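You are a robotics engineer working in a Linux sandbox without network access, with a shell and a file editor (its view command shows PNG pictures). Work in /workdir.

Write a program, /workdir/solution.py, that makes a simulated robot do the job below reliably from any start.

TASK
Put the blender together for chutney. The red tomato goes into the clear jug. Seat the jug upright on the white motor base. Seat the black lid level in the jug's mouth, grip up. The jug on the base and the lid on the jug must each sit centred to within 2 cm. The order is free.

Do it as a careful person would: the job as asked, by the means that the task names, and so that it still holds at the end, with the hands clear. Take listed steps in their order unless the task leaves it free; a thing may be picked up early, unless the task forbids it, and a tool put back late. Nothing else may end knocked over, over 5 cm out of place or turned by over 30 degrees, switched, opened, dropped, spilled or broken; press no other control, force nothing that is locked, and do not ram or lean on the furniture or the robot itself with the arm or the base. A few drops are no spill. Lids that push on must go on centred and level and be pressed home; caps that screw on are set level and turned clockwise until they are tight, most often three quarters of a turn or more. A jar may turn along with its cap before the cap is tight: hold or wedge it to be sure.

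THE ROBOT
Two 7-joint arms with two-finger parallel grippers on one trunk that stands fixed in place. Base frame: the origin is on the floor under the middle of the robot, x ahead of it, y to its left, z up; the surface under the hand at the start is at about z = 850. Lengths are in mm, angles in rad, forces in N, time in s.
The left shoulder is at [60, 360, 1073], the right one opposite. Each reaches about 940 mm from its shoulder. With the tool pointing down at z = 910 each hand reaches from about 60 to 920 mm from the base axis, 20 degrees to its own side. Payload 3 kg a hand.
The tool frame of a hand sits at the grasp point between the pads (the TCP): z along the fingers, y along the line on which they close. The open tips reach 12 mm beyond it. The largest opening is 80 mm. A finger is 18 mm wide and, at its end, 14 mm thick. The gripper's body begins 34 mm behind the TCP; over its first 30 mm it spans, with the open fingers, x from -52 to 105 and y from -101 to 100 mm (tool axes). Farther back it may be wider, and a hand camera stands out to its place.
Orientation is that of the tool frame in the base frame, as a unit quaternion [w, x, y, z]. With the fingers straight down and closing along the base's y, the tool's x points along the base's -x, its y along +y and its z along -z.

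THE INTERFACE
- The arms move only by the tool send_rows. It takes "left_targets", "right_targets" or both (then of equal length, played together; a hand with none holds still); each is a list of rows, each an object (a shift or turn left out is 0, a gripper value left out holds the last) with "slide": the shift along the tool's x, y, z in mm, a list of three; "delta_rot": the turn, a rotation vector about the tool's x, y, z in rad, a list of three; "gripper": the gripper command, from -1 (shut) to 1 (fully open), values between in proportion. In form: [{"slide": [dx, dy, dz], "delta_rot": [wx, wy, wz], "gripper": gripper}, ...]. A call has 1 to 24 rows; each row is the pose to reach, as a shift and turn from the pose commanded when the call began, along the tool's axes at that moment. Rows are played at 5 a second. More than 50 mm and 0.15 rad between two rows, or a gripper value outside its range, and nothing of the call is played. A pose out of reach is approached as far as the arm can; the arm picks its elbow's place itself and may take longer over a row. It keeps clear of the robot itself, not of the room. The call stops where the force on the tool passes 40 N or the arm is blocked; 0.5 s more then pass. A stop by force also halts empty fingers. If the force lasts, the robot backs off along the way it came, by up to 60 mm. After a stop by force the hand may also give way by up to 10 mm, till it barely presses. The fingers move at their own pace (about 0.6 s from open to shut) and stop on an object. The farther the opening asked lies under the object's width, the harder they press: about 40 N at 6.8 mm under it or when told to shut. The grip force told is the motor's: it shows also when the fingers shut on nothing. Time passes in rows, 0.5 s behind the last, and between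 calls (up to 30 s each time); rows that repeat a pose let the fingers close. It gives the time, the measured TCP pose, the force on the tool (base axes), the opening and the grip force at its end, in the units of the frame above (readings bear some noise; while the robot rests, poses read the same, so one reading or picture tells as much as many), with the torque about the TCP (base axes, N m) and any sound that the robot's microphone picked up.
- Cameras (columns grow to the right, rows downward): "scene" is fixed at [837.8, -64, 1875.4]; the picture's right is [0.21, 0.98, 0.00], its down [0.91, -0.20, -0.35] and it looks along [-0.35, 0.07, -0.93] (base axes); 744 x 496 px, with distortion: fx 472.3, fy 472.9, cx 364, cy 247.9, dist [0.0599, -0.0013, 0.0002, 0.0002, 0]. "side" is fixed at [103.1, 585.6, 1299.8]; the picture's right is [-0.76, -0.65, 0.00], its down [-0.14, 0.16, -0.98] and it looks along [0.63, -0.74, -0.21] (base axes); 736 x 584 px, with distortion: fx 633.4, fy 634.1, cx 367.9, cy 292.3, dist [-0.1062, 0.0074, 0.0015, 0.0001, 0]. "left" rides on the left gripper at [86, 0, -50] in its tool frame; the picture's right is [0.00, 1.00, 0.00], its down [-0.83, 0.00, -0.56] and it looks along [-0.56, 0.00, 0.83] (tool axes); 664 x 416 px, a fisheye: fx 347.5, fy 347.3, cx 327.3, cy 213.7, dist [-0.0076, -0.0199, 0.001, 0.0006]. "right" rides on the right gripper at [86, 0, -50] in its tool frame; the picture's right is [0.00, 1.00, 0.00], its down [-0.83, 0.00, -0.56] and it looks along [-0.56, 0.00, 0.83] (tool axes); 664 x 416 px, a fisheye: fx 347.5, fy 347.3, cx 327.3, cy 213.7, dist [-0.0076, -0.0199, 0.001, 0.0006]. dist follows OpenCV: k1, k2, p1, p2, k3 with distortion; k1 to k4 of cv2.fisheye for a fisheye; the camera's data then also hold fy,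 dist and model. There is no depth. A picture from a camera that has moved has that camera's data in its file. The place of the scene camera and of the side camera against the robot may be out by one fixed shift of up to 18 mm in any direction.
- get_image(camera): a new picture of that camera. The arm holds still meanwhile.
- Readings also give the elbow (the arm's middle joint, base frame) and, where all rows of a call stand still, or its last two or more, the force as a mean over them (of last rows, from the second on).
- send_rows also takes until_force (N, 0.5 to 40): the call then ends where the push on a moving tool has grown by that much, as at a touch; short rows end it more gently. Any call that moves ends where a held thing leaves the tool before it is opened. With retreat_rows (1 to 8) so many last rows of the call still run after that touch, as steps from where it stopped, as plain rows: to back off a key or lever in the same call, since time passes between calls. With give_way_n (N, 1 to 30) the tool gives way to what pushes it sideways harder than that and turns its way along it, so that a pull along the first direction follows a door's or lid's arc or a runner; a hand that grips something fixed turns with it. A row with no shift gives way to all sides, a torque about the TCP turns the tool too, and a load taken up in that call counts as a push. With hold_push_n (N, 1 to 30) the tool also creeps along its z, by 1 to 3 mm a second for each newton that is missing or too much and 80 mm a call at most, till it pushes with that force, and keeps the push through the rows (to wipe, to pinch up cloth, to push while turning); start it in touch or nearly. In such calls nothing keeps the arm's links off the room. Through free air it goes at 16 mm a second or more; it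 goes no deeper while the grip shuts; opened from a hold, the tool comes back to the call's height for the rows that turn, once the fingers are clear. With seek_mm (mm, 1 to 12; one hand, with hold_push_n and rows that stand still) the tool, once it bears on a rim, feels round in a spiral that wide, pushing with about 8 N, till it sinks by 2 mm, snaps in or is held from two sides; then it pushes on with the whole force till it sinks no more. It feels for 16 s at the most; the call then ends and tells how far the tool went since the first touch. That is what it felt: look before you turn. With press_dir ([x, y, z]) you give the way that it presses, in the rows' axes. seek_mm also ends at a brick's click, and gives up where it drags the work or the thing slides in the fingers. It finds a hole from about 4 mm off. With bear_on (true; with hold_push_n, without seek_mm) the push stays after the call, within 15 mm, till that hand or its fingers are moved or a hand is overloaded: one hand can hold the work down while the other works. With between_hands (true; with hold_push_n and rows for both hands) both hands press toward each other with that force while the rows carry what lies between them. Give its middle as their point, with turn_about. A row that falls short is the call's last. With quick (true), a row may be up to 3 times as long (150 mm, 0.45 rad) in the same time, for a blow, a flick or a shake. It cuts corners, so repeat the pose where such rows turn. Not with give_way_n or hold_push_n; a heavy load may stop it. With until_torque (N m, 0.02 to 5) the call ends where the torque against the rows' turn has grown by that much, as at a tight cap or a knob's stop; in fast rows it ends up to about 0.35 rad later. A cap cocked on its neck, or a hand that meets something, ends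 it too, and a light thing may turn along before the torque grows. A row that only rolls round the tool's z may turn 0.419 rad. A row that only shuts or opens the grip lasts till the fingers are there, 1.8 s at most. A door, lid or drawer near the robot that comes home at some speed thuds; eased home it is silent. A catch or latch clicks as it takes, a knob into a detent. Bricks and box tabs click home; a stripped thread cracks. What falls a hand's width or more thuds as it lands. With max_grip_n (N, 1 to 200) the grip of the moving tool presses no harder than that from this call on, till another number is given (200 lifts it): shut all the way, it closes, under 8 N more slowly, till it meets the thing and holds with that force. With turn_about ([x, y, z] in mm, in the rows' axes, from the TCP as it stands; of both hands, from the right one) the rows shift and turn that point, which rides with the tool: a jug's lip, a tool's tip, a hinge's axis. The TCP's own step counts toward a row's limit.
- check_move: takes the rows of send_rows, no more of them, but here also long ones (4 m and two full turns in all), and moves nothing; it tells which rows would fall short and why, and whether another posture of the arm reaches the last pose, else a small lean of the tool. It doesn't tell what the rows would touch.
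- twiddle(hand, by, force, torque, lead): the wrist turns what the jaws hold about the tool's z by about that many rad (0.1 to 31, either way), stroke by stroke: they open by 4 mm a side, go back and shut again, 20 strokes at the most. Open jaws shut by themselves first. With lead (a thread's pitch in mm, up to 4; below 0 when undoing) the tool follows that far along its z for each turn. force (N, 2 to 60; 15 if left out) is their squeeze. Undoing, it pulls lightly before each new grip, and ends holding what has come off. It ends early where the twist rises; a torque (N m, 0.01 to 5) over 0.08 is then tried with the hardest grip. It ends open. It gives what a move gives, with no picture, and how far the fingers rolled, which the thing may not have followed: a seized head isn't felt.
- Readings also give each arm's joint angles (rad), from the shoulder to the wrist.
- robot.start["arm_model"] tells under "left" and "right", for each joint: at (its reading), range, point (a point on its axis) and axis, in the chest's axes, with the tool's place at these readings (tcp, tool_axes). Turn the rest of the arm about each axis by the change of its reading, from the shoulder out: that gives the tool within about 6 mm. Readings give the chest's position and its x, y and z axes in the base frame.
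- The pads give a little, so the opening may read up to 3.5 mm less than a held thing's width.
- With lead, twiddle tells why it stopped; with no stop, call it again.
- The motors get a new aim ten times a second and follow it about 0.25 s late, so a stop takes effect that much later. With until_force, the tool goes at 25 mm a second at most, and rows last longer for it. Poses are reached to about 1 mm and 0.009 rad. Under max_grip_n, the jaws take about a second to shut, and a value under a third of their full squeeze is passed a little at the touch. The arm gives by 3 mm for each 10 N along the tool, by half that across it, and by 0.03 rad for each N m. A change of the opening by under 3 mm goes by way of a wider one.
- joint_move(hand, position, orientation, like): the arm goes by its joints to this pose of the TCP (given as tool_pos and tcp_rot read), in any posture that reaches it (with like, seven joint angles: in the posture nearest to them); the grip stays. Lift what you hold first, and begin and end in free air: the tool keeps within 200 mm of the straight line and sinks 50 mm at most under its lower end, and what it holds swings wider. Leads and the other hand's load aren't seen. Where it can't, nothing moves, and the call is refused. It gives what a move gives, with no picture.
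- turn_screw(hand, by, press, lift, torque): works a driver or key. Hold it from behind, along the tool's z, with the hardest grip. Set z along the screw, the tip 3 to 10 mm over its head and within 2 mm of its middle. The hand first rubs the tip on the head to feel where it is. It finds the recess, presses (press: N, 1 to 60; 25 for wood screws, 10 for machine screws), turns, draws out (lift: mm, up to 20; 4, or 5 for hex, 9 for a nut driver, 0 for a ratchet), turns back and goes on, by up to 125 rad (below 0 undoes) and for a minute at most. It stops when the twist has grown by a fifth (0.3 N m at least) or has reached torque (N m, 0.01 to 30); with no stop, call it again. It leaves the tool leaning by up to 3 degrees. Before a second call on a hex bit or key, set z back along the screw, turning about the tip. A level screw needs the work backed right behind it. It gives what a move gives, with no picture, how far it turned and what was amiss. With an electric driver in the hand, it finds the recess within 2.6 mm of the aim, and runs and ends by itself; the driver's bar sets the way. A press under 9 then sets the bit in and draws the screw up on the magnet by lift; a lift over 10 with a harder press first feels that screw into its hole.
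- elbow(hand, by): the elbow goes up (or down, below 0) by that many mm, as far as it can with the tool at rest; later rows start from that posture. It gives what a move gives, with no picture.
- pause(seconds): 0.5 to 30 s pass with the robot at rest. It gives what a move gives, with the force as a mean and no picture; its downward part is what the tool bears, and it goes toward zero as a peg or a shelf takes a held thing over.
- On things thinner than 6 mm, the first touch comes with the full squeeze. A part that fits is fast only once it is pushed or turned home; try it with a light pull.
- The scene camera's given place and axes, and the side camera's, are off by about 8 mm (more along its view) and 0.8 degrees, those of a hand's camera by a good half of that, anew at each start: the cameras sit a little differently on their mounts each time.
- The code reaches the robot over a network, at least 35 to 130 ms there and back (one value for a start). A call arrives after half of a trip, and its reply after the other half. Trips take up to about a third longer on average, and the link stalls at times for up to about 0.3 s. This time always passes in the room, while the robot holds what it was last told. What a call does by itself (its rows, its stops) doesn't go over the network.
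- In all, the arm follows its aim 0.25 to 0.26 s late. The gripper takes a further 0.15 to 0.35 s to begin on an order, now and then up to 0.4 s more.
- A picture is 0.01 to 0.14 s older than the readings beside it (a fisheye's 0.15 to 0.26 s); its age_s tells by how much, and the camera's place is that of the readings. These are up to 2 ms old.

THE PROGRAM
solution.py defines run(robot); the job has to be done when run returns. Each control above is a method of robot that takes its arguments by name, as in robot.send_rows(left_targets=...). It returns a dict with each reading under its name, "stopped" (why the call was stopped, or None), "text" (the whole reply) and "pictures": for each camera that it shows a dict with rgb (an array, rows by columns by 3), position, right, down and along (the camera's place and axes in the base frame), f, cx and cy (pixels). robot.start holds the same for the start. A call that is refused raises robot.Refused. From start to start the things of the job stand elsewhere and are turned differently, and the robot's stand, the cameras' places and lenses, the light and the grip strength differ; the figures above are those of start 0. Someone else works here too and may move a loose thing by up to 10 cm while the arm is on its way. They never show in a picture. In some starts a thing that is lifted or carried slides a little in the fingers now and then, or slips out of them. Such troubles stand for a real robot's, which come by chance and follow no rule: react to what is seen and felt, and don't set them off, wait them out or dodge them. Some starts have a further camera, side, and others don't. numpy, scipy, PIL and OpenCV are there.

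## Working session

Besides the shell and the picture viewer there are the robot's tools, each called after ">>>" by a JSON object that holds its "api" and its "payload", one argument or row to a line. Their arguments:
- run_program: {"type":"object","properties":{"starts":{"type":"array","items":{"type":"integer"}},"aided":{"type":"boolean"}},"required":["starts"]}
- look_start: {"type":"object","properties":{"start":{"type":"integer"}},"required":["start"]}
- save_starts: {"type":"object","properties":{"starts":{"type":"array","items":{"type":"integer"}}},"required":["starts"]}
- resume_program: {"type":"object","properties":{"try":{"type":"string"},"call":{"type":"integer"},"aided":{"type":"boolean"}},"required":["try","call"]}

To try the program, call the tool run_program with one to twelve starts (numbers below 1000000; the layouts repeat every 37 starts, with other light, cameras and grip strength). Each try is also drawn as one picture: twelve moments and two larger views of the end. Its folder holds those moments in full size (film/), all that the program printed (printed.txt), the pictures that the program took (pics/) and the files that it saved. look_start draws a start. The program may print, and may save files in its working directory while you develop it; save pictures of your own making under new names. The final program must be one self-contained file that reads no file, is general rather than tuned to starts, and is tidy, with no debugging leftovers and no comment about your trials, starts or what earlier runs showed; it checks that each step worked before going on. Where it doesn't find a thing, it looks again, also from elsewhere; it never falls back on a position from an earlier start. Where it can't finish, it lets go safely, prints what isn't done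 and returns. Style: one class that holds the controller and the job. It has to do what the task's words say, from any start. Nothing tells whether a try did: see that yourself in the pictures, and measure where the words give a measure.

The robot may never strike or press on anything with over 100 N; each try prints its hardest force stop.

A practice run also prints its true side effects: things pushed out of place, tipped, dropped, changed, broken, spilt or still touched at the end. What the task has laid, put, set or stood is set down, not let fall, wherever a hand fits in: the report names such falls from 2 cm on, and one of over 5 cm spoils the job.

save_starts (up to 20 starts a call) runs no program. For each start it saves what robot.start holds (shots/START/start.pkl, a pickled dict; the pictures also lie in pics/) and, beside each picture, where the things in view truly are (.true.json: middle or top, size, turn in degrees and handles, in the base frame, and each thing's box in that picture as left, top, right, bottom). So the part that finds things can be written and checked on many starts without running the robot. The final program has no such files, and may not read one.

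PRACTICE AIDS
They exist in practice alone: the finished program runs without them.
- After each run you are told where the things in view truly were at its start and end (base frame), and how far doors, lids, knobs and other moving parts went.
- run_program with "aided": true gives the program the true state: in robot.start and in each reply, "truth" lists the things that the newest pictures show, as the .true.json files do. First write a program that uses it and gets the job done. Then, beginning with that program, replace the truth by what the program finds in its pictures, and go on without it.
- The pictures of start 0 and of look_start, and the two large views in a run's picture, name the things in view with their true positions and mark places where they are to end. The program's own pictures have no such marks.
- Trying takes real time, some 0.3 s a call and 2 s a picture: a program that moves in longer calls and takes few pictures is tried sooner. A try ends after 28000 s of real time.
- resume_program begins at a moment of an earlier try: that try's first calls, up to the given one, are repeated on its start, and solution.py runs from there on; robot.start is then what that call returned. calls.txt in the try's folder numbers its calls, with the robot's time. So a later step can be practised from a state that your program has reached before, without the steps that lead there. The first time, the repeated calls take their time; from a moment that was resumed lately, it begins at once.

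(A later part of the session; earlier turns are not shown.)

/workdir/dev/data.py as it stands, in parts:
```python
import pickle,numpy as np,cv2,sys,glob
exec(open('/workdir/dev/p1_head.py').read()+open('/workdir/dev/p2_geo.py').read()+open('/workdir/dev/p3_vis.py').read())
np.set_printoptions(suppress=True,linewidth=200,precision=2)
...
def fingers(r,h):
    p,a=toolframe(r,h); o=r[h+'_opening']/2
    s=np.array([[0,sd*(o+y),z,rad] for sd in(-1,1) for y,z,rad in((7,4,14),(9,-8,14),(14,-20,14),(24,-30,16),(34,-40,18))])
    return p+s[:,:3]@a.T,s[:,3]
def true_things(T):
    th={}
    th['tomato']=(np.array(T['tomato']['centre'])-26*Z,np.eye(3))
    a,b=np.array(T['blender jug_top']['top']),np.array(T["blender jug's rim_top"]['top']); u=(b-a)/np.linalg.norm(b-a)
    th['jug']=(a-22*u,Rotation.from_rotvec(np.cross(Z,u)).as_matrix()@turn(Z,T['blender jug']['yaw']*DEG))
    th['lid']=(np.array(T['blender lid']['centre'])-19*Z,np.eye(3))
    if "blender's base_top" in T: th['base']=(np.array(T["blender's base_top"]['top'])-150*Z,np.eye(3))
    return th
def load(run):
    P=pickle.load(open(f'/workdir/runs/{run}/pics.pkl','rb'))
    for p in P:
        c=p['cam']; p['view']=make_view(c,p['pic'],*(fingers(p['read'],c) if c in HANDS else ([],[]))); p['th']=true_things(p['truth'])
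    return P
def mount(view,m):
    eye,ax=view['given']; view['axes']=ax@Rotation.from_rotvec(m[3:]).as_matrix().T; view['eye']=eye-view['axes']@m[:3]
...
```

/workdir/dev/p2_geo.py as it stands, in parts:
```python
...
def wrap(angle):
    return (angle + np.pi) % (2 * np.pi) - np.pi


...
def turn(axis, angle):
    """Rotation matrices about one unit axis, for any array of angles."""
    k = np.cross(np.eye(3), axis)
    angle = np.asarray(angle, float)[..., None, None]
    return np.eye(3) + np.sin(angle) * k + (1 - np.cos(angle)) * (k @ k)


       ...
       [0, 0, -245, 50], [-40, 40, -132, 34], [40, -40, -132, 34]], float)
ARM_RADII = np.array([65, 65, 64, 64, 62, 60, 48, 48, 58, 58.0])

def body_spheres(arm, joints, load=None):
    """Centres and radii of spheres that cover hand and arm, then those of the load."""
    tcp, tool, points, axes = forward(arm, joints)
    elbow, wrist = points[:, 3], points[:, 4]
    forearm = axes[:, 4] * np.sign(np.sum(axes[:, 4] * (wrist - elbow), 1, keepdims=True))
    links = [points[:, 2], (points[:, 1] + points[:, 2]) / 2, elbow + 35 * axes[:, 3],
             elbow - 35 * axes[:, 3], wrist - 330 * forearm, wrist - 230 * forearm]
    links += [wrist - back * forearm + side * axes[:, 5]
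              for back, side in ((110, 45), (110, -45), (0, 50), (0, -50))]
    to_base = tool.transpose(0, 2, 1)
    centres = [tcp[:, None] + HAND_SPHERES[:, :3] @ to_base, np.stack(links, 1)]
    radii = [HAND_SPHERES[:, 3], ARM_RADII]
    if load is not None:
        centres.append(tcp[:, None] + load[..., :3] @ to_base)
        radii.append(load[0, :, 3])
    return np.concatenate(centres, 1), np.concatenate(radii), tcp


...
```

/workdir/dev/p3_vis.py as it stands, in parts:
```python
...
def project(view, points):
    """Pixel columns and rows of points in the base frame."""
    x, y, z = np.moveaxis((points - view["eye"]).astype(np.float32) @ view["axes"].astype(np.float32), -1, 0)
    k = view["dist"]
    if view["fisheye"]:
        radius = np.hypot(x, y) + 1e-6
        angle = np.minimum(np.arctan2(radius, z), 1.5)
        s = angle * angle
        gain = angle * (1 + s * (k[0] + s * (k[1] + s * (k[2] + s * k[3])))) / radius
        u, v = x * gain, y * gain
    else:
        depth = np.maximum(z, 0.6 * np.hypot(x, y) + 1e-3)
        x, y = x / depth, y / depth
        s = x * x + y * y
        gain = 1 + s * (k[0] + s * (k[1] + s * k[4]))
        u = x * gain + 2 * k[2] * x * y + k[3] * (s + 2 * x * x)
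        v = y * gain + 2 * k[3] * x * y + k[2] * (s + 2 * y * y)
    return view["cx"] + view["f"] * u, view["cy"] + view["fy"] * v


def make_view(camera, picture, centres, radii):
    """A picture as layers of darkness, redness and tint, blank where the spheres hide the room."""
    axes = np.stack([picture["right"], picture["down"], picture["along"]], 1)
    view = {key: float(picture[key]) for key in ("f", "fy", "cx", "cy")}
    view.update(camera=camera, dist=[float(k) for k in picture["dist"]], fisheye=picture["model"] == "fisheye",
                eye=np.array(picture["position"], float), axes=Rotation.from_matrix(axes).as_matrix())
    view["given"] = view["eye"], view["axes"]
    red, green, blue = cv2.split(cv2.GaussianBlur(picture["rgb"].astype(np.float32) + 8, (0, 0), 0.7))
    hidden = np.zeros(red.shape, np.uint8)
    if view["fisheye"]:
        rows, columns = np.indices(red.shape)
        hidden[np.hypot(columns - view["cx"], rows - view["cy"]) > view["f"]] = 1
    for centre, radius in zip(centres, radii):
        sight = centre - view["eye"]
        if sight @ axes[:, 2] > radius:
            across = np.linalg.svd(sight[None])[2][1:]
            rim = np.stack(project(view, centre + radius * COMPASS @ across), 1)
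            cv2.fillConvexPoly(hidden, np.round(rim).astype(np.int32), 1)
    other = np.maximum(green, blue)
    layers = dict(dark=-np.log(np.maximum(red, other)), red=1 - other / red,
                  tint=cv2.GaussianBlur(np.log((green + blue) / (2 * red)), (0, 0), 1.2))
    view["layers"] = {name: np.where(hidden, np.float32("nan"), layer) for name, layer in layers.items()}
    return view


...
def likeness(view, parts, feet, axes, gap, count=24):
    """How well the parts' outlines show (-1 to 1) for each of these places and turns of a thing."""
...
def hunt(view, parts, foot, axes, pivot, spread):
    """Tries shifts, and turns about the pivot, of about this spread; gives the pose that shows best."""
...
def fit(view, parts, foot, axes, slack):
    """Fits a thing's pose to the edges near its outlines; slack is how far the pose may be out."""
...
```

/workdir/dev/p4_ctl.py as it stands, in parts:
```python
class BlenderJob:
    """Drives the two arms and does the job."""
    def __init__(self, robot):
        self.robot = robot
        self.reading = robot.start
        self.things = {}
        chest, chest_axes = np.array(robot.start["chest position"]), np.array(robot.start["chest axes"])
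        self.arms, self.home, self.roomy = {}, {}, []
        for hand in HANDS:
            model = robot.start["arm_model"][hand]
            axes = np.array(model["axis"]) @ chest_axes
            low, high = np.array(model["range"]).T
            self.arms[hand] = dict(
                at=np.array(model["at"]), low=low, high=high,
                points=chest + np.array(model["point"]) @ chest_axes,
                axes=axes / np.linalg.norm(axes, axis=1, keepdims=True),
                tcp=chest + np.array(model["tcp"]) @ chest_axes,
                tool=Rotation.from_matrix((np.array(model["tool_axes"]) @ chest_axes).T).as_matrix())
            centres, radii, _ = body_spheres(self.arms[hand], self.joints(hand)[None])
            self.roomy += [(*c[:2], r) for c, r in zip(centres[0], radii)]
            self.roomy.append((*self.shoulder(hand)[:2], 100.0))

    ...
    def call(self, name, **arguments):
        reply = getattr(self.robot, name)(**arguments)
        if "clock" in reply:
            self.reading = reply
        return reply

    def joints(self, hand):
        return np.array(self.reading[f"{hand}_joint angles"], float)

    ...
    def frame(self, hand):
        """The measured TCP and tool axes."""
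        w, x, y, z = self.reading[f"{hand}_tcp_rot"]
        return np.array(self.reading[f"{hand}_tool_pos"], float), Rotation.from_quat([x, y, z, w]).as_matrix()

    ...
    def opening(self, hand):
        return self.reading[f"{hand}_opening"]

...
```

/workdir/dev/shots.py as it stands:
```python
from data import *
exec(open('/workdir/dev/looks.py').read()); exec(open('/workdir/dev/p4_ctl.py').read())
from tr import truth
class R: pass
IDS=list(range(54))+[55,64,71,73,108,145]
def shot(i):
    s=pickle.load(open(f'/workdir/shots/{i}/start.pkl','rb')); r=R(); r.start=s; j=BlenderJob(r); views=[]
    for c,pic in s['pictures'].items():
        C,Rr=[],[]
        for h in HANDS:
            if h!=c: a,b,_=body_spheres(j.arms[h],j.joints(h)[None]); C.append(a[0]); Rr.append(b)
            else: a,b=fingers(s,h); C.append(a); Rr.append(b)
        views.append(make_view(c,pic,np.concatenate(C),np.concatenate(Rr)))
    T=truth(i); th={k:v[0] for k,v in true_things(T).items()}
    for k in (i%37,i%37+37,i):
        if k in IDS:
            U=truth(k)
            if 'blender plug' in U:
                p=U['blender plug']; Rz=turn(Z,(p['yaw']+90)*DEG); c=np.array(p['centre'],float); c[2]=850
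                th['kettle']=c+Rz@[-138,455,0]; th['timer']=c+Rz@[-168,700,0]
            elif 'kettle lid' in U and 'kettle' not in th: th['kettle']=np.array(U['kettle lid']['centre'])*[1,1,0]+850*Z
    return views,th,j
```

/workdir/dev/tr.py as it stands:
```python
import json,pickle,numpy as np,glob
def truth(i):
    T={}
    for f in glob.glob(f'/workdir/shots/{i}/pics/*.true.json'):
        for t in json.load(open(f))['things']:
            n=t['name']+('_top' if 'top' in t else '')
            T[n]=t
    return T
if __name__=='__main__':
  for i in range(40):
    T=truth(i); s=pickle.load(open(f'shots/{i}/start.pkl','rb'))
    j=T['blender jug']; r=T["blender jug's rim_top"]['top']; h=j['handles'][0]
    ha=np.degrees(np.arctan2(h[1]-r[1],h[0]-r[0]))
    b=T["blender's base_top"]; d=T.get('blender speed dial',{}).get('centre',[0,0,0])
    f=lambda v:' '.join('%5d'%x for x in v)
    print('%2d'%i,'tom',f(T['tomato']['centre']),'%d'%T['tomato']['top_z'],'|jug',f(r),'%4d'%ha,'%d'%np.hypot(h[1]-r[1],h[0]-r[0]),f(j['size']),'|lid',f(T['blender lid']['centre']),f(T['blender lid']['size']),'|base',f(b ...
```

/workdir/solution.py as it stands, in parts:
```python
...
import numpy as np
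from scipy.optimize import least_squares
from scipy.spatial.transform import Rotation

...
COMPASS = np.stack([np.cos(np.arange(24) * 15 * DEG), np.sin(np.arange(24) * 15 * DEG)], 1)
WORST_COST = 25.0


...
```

View /workdir/viz/m.png

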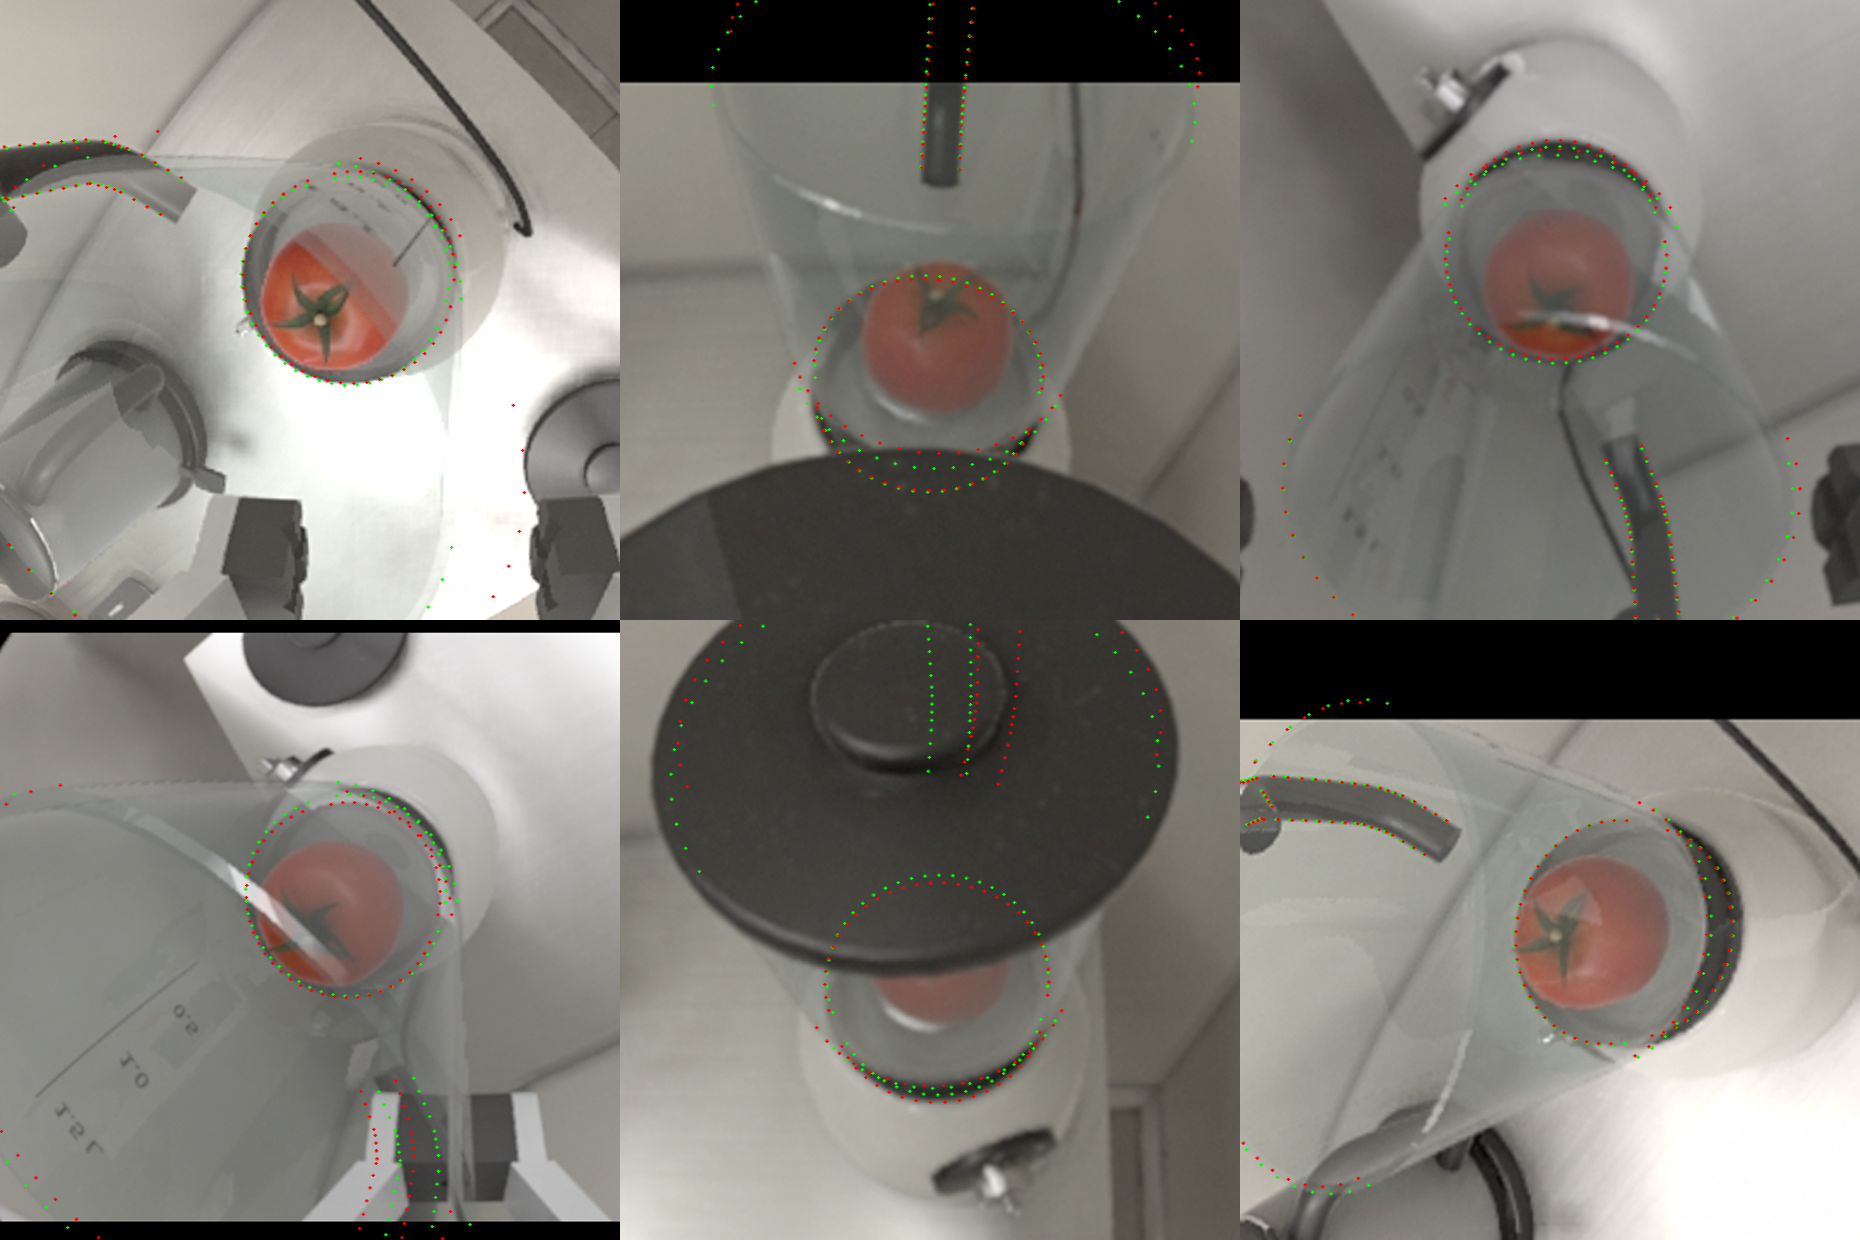

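```bash
cd /workdir/dev; cat > p1_head.py <<'EOF'
"""Puts the blender together: tomato into the jug, jug onto the motor base, lid into the jug.

Things are found by fitting their round outlines to the pictures. The same fits tell how each
camera sits on its mount and how a thing hangs in the fingers. Routes are chosen on the arm model.

Lengths are in mm and angles in rad, in the robot's base frame. A thing's place is the middle of
its underside, and its x axis points to its handle. A hand pose is a vector (x, y, z, yaw, lean,
roll): yaw is the side on which the hand camera stands, lean tips the fingers from straight down
toward that side, and roll tips the line on which they close.
"""
import cv2
import numpy as np
from scipy.spatial.transform import Rotation

X, Y, Z = UPRIGHT = np.eye(3)
DEG = np.pi / 180
COMPASS = np.stack([np.cos(np.arange(24) * 15 * DEG), np.sin(np.arange(24) * 15 * DEG)], 1)
HANDS = ("right", "left")
CAMERAS = HANDS + ("scene", "side")
THINGS = ("base", "lid", "jug", "tomato", "kettle", "timer")
ATTEMPTS = 6
WORST_COST = 25.0

# Sizes; heights count from a thing's underside.
COUNTER = 850.0
TOMATO_GRIP = 31.0
JUG_FLOOR, JUG_HEIGHT, WALL_RADIUS, WALL_TAPER = 22.0, 205.0, 67.5, 2.5 * DEG
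BASE_HEIGHT = 150.0
LID_TOP, LID_PLUG = 25.0, 12.0
GRIP_WIDTHS = {"tomato": (45, 72), "jug": (1, 14), "lid": (42, 58)}

# Upright cylinders that cover each thing: (offset toward its handle, radius, height).
COLUMNS = {
    "base": [(0, 104, 110), (0, 76, 132), (0, 58, 156)],
    "lid": [(0, 74, 26), (0, 28, 40)],
    "jug": [(0, 72, 206), (100, 20, 188)],
    "tomato": [(0, 34, 60)],
    "kettle": [(0, 92, 60), (0, 78, 222), (-15, 20, 246), (112, 26, 206), (-62, 22, 215)],
    "timer": [(0, 34, 62)],
}

# Spheres (x, y, z, radius) that cover a carried thing, in its own frame.
LOADS = {
    "lid": np.array([(*60 * way, 13, 13) for way in COMPASS[::2]]),
    "jug": np.array([(*44 * way, 9, 9) for way in COMPASS[::3]]
                    + [(0, 0, 85, 64), (0, 0, 150, 70), (108, 0, 100, 13), (108, 0, 165, 13)]),
    "tomato": np.array([(0, 0, 28, 30)]),
}

# The parts by whose outlines a thing is known: (picture layer, contrast, kind, shape).
GLASS = ("tint", 0.025, "outside", [(69.8, 203.2), (60.3, 46)])
FOOT_IN_COLLAR = ("dark", 0.25, "outside", [(51.3, 27.5), (55.1, 6), (55.1, -2.5)])
OUTLINES = {
    "base": [("dark", 0.5, "outside", [(55.1, 156), (55.1, 147.5)]),
             ("dark", 0.5, "inside", [(52.2, 155.7), (46.2, 148.1)]),
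             ("dark", 0.5, "outside", [(14.6, 148.1)])],
    "lid": [("dark", 0.5, "outside", [(73.3, 19.5), (73.3, 11.6)])],
    "jug": [("dark", 0.25, "outside", [(51.3, 27.5), (51.3, 0)]), GLASS],
    "tomato": [("red", 0.25, "outside", [(20, 47), (29, 36), (31.5, 26), (29, 15), (20, 5)])],
    "kettle": [("dark", 0.3, "outside", [(57, 210)]),
               ("dark", 0.3, "outside", [(57, 210), (88, 14), (88, 0)])],
    "timer": [("red", 0.25, "outside", [(21, 55), (26, 50), (26, 42)])],
}
HANDLES = {
    "jug": [("dark", 0.25, "tube", [(r, z, 8.6) for r, z in (
        (75.5, 74.7), (99.3, 85.1), (107.6, 98.8), (107.9, 130), (107.8, 161.5), (100.4, 174.3), (82, 177.3))])],
    "kettle": [("dark", 0.3, "tube", [(r, z, 10.5) for r, z in (
        (85, 51), (115, 58), (124, 85), (121, 130), (119, 170), (100, 192), (70, 193))])],
}

# The least share of a thing's outlines that must fit, and how far (as a share) its sizes may be out.
MATCHES = {"base": 0.6, "lid": 0.65, "jug": 0.42, "tomato": 0.55, "kettle": 0.35, "timer": 0.55}
ROUGHNESS = {"base": 0.003, "lid": 0.003, "jug": 0.006, "tomato": 0.025, "kettle": 0.03, "timer": 0.03}
EOF
cat > p5_see.py <<'EOF'

    # ------------------------------------------------------------ seeing

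    def view_of(self, camera, picture):
        """A picture made ready for use, with the robot's own parts blanked out."""
        spheres = []
        for hand in HANDS:
            if hand == camera:
                point, axes = self.frame(hand)
                spheres += [(*point + axes @ [0, side * (self.opening(hand) / 2 + y), z], radius)
                            for side in (-1, 1) for y, z, radius in FINGER_MASK]
            else:
                centres, radii = body_spheres(self.arms[hand], self.joints(hand)[None])
                spheres += list(np.column_stack([centres[0], radii]))
        return make_view(camera, picture, np.array(spheres))

    def look(self, camera):
        return self.view_of(camera, self.call("get_image", camera=camera)["pictures"][camera])

    def true_up(self, view):
        """Corrects a view by what is known of its camera's mount."""
        eye, axes = view["given"]
        view["mount"] = self.belief[0][SLOTS[view["camera"]]]
        view["axes"] = axes @ Rotation.from_rotvec(-view["mount"][3:]).as_matrix()
        view["eye"] = eye - view["axes"] @ view["mount"][:3]

    def blur(self, view, point):
        """How far a point seen in this view may be out, from what is not known of the mount."""
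        slot, effect = SLOTS[view["camera"]], mount_effect(view, point)
        return np.sqrt(np.diag(effect @ self.belief[1][slot, slot] @ effect.T).max())

    def measure(self, name, view, foot, axes, reach):
        """Fits a standing thing to a view, within about reach of this pose; None if it isn't there."""
        self.true_up(view)
        blur, raised = self.blur(view, foot), foot[2] > COUNTER + 10
        tilt = 0.04 if raised and name != "tomato" else 1e-4
        spin = 0.1 if name in HANDLES else 1e-4
        parts = body_parts(name, raised) + HANDLES.get(name, [])
        foot, axes = hunt(view, parts, foot, axes, foot, (reach + blur, reach + blur, blur + 4 * raised, tilt, tilt, spin))
        found = fit(view, parts, foot, axes, (40, 40, 40, tilt, tilt, spin))
        return found if found["match"] > MATCHES[name] else None

    def keep(self, name, belief, axes):
        self.belief = belief
        self.things[name] = dict(axes=axes)
        for other, thing in self.things.items():
            thing["at"] = belief[0][SLOTS[other]]

    def expect(self, name, foot, axes=UPRIGHT):
        """Notes where a thing should now stand."""
        self.keep(name, renewed(self.belief, name, foot), axes)

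    def track(self, name, view):
        """Finds a standing thing again near its known place; tells whether it is there."""
        thing = self.things[name]
        found = self.measure(name, view, thing["at"], thing["axes"], 7)
        if found is None:
            return False
        moved = renewed(self.belief, name, [*found["at"][:2], thing["at"][2]])
        for belief in [moved] if thing["at"][2] > COUNTER + 10 else [self.belief, moved]:
            belief = fused(belief, name, view, found)
            if belief:
                self.keep(name, belief, found["axes"])
                return True
        return False

    def likely_places(self, name, views, floor):
        """The places on a level where most views agree that the thing shows."""
        xs, ys = np.arange(100, 1150, CELL), np.arange(-1000, 1000, CELL)
        feet = np.stack(np.broadcast_arrays(xs[:, None], ys, floor), -1)
        parts, votes = body_parts(name, floor > COUNTER), 0
        for view in views:
            self.true_up(view)
            score = np.array([likeness(view, parts, row, UPRIGHT, 4, 16) for row in feet], np.float32)
            size = 2 * int(1 + 1.5 * self.blur(view, feet.mean((0, 1))) / CELL) + 1
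            disc = cv2.getStructuringElement(cv2.MORPH_ELLIPSE, (size, size))
            votes = votes + np.maximum(cv2.dilate(score, disc), 0) ** 2
        votes, places = cv2.GaussianBlur(votes, (0, 0), 1), []
        for _ in range(3):
            places.append(feet.reshape(-1, 3)[np.argmax(votes)])
            votes[np.linalg.norm(feet - places[-1], axis=-1) < 70] = 0
        return places

    def facing(self, name, views, foot):
        """A thing's axes, by the side on which its handle shows."""
        if name not in HANDLES:
            return UPRIGHT
        turns, votes = turn(Z, np.arange(0, 360, 4) * DEG), 0
        for view in views:
            spread = [4 + self.blur(view, foot)] * 2 + [0] * 4
            seen, _ = hunt(view, body_parts(name, foot[2] > COUNTER), foot, UPRIGHT, foot, spread)
            votes = votes + np.maximum(likeness(view, HANDLES[name], np.tile(seen, (90, 1)), turns, 6), 0) ** 2
        return turns[np.argmax(votes)]

    def find(self, name, views):
        """Searches the views for a thing. Gives the likeliest place and whether it surely is there."""
        floors = [COUNTER]
        if name in self.handled:
            support, height = SEATS[name]
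            floors.append(self.things[support]["at"][2] + height)
        guesses = []
        for floor in floors:
            for foot in self.likely_places(name, views, floor):
                axes = self.facing(name, views, foot)
                fits = [(view, self.measure(name, view, foot, axes, 5)) for view in views]
                fits = sorted((pair for pair in fits if pair[1]), key=lambda pair: np.trace(pair[1]["doubt"]))
                belief, used = renewed(self.belief, name, foot), []
                for view, found in fits:
                    if better := fused(belief, name, view, found):
                        belief = better
                        used.append(dict(found, camera=view["camera"]))
                guesses.append((sum(found["match"] for found in used), foot, belief, used))
        _, foot, belief, used = max(guesses, key=lambda guess: guess[0])
        sure = len(used) > 1 and (name not in SEATS or any(found["camera"] in HANDS for found in used))
        if sure:
            self.keep(name, belief, used[0]["axes"])
        self.debug = [(round(g[0], 2), g[1].round(), [(u["camera"], round(u["match"], 2)) for u in g[3]]) for g in guesses]
        return foot, sure
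EOF
cat >> p3_vis.py <<'EOF'


def body_parts(name, raised):
    return [FOOT_IN_COLLAR, GLASS] if name == "jug" and raised else OUTLINES[name]


# ---------------------------------------------------------------- the belief
# A belief is a Kalman filter's state and covariance: each camera's error of mounting (a shift and
# a turn in its own axes), then each thing's place.

SLOTS = {name: slice(6 * k, 6 * k + 6) for k, name in enumerate(CAMERAS)}
SLOTS.update({name: slice(6 * len(CAMERAS) + 3 * k, 6 * len(CAMERAS) + 3 * k + 3) for k, name in enumerate(THINGS)})


def first_belief():
    on_hand, fixed = [4, 4, 4] + [0.35 * DEG] * 3, [10, 10, 14] + [0.6 * DEG] * 3
    spread = np.concatenate([on_hand if camera in HANDS else fixed for camera in CAMERAS] + [np.ones(3 * len(THINGS))])
    return np.zeros(len(spread)), np.diag(spread ** 2)


def renewed(belief, name, foot):
    """The belief with a thing put about here; on the counter its height is known well."""
    (state, doubt), slot = (part.copy() for part in belief), SLOTS[name]
    raised = foot[2] > COUNTER + 10
    state[slot] = [*foot[:2], foot[2] if raised else COUNTER]
    doubt[slot, :] = doubt[:, slot] = 0
    doubt[slot, slot] = np.diag(np.square([60, 60, 8 if raised else 0.4]))
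    return state, doubt


def mount_effect(view, point):
    """How a point seems to shift with each error of the camera's mount."""
    return np.hstack([view["axes"], np.cross(view["axes"].T, point - view["eye"]).T])


def fused(belief, name, view, found):
    """The belief bettered by a fit, or None if the two don't agree."""
    (state, doubt), mount, place = belief, SLOTS[view["camera"]], SLOTS[name]
    effect = np.zeros((3, len(state)))
    effect[:, place], effect[:, mount] = np.eye(3), mount_effect(view, found["at"])
    miss = found["at"] - state[place] - effect[:, mount] @ (state[mount] - view["mount"])
    sight = found["at"] - view["eye"]
    rough = max(ROUGHNESS[name], 0.015 * (state[place][2] > COUNTER + 10))
    noise = found["doubt"] + rough ** 2 * (np.outer(sight, sight) + 130 ** 2 * np.eye(3))
    trust = np.linalg.inv(effect @ doubt @ effect.T + noise)
    if miss @ trust @ miss > 18:
        return None
    gain = doubt @ effect.T @ trust
    return state + gain @ miss, doubt - gain @ effect @ doubt
EOF
python3 - <<'EOF'
s=open('p3_vis.py').read()
s=s.replace("def make_view(camera, picture, centres, radii):","def make_view(camera, picture, spheres):")
s=s.replace("for centre, radius in zip(centres, radii):","for centre, radius in zip(spheres[:, :3], spheres[:, 3]):")
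open('p3_vis.py','w').write(s)
s=open('p2_geo.py').read()
s=s.replace("np.concatenate(radii), tcp","np.concatenate(radii)")
s=s.replace("ARM_RADII =","FINGER_MASK = ((7, 4, 14), (9, -8, 14), (14, -20, 14), (24, -30, 16), (34, -40, 18))\nARM_RADII =")
open('p2_geo.py','w').write(s)
s=open('p4_ctl.py').read()
s=s.replace("centres, radii, _ =","centres, radii =")
s=s.replace("        self.things = {}\n","        self.belief = first_belief()\n        self.things, self.handled = {}, set()\n").replace("self.arms, self.home, self.roomy = {}, {}, []","self.arms, self.roomy = {}, []")
open('p4_ctl.py','w').write(s)
s=open('p1_head.py').read()
s=s.replace('GRIP_WIDTHS =','''
# For each thing that is carried: what it goes on and at which height, and its width in the fingers.
SEATS = {"tomato": ("jug", JUG_FLOOR), "jug": ("base", BASE_HEIGHT), "lid": ("jug", JUG_HEIGHT - LID_PLUG)}
GRIP_WIDTHS =''').replace("WORST_COST = 25.0","WORST_COST = 25.0\nCELL = 6.0")
open('p1_head.py','w').write(s)
s=open('data.py').read()
s=s.replace("import pickle,","from scipy.optimize import least_squares\nimport pickle,").replace("*(fingers(p['read'],c) if c in HANDS else ([],[])))","np.column_stack(fingers(p['read'],c)) if c in HANDS else np.zeros((0,4)))")
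open('data.py','w').write(s)
open('shots.py','w').write('''from data import *
exec(open('/workdir/dev/p4_ctl.py').read()+open('/workdir/dev/p5_see.py').read())
from tr import truth
class R: pass
IDS=list(range(54))+[55,64,71,73,108,145]
def shot(i):
    s=pickle.load(open(f'/workdir/shots/{i}/start.pkl','rb')); r=R(); r.start=s; j=BlenderJob(r)
    views=[j.view_of(c,p) for c,p in s['pictures'].items()]
    T=truth(i); th={k:v[0] for k,v in true_things(T).items()}; th['handle']=T['blender jug']['yaw']
    for k in (i%37,i%37+37,i):
        if k in IDS:
            U=truth(k)
            if 'blender plug' in U:
                p=U['blender plug']; Rz=turn(Z,(p['yaw']+90)*DEG); c=np.array(p['centre'],float); c[2]=850
                th['kettle']=c+Rz@[-138,455,0]; th['timer']=c+Rz@[-168,700,0]
            elif 'kettle lid' in U and 'kettle' not in th: th['kettle']=np.array(U['kettle lid']['centre'])*[1,1,0]+850*Z
    return views,th,j
''')
EOF
cat > t11.py <<'EOF'
from shots import *
import time,multiprocessing as mp
def work(i):
    views,th,j=shot(i); out={}; t=time.time()
    if len(sys.argv)>1: views=[v for v in views if v['camera']!='side']
    for n in THINGS: foot,sure=j.find(n,views); out[n]=[sure,j.debug]
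    for n in THINGS:
        if n in j.things: a=j.things[n]['axes']; out[n]+=[j.things[n]['at'],np.arctan2(a[1,0],a[0,0])/DEG]
    return i,out,th,time.time()-t
if __name__=='__main__':
    cv2.setNumThreads(1)
    with mp.Pool(2) as p: res=p.map(work,IDS,1)
    pickle.dump(res,open('/tmp/res.pkl','wb'))
EOF
cat > t12.py <<'EOF'
from data import *
res=pickle.load(open('/tmp/res.pkl','rb')); print('time',np.mean([r[3] for r in res]))
for n in THINGS:
    e=[]; sec=[]; first=[]
    for i,out,th,_ in res:
        o=out[n]; ev=sorted([g[0] for g in o[1]]); 
        if not o[0]: print('  miss',n,i,th.get(n),[g for g in o[1] if g[0]>0]); continue
        first.append(ev[-1]); sec.append(ev[-2])
        if n in th:
            d=np.linalg.norm(o[2]-th[n]); e.append(d)
            if d>10: print('  off',n,i,(o[2]-th[n]).round(),[g for g in o[1] if g[0]>0])
        if n in HANDLES:
            a=wrap((o[3]-th['handle']+(90 if n=='kettle' else 0))*DEG)/DEG
            if abs(a)>5: print('  yaw',n,i,a)
    print(n,'err',np.percentile(e,[50,90,100]),'best',np.percentile(first,[0,10,50]),'second',np.percentile(sec,[50,90,100]))
EOF
export OMP_NUM_THREADS=1 OPENBLAS_NUM_THREADS=1; time python3 t11.py; python3 t12.py | sed 's/np.float64//g; s/np.float32//g; s/array//g' | cut -c1-220
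```

```text
time 8.223423620065054
  miss base 34 [ 955. -253.  777.] []
  miss base 71 None []
  miss base 108 None []
  miss base 145 None []
base err [4.17 6.8  9.92] best [1.97 2.96 3.9 ] second [0.89 1.98 2.  ]
  miss lid 73 [ 288. -527.  850.] [((0.95), ([ 436., -790.,  850.]), [('right', (0.95))])]
  off lid 145 [-11.  -1.   0.] [((2.93), ([ 592., -202.,  850.]), [('right', (1.0)), ('left', (0.93)), ('scene', (1.0))]), ((0.74), ([946., 206., 850.]), [('scene', (0.74))])]
lid err [ 3.86  6.14 11.25] best [1.42 2.72 2.88] second [1. 1. 1.]
  off jug 145 [-11.  -0.   0.] [((3.16), ([562.,   2., 850.]), [('left', (0.81)), ('right', (0.83)), ('side', (0.82)), ('scene', (0.7))])]
jug err [ 3.79  6.86 10.77] best [2.79 2.92 3.08] second [0.   0.04 0.75]
  off tomato 18 [-10.   3.   0.] [((3.87), ([ 688., -340.,  850.]), [('side', (0.89)), ('left', (0.99)), ('right', (0.98)), ('scene', (1.0))]), ((0.75), ([ 946., -322.,  850.]), [('left', (0.75))])]
  off tomato 33 [-11.   2.   0.] [((3.91), ([670., 272., 850.]), [('left', (1.0)), ('side', (0.99)), ('scene', (1.0)), ('right', (0.93))]), ((1.16), ([886., 398., 850.]), [('left', (0.59)), ('right', (0.57))])]
  off tomato 145 [-12.  -1.   0.] [((3.68), ([676., 182., 850.]), [('left', (0.98)), ('side', (0.95)), ('right', (0.74)), ('scene', (1.0))]), ((1.0), ([862., 392., 850.]), [('scene', (1.0))]), ((1.0), ([904., 332., 850.]
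tomato err [ 5.24  8.05 12.48] best [3.52 3.66 3.86] second [1.27 2.43 3.02]
  off kettle 33 [-12.   5.   0.] [((2.43), ([892., 140., 850.]), [('left', (0.7)), ('side', (0.66)), ('right', (0.57)), ('scene', (0.51))]), ((0.44), ([ 778., -130.,  850.]), [('side', (0.44))])]
  off kettle 145 [-13.   1.  -0.] [((2.72), ([892., 134., 850.]), [('left', (0.67)), ('right', (0.72)), ('side', (0.66)), ('scene', (0.67))]), ((0.45), ([ 610., -178.,  850.]), [('scene', (0.45))])]
kettle err [ 6.07  9.7  13.41] best [1.98 2.46 2.87] second [0.47 0.55 1.22]
  off timer 18 [-10.   3.   0.] [((2.98), ([ 910., -310.,  850.]), [('right', (1.0)), ('left', (0.98)), ('side', (1.0))]), ((0.67), ([ 682., -334.,  850.]), [('right', (0.67))]), ((0.65), ([ 682., -262.,  850.]), [('side
  off timer 39 [-10.  -4.   0.] [((3.97), ([862., 326., 850.]), [('side', (0.97)), ('left', (1.0)), ('scene', (1.0)), ('right', (1.0))]), ((0.57), ([622., 164., 850.]), [('side', (0.57))]), ((0.6), ([592., 230., 850.]), 
  off timer 145 [-12.  -3.   0.] [((3.76), ([862., 380., 850.]), [('left', (0.98)), ('scene', (1.0)), ('right', (1.0)), ('side', (0.78))]), ((1.61), ([670., 182., 850.]), [('right', (0.67)), ('scene', (0.94))])]
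timer err [ 7.57 11.52 12.85] best [1.66 2.74 3.  ] second [1.   1.59 1.7 ]
real	4m9.025s
user	8m11.697s
sys	0m0.602s
```

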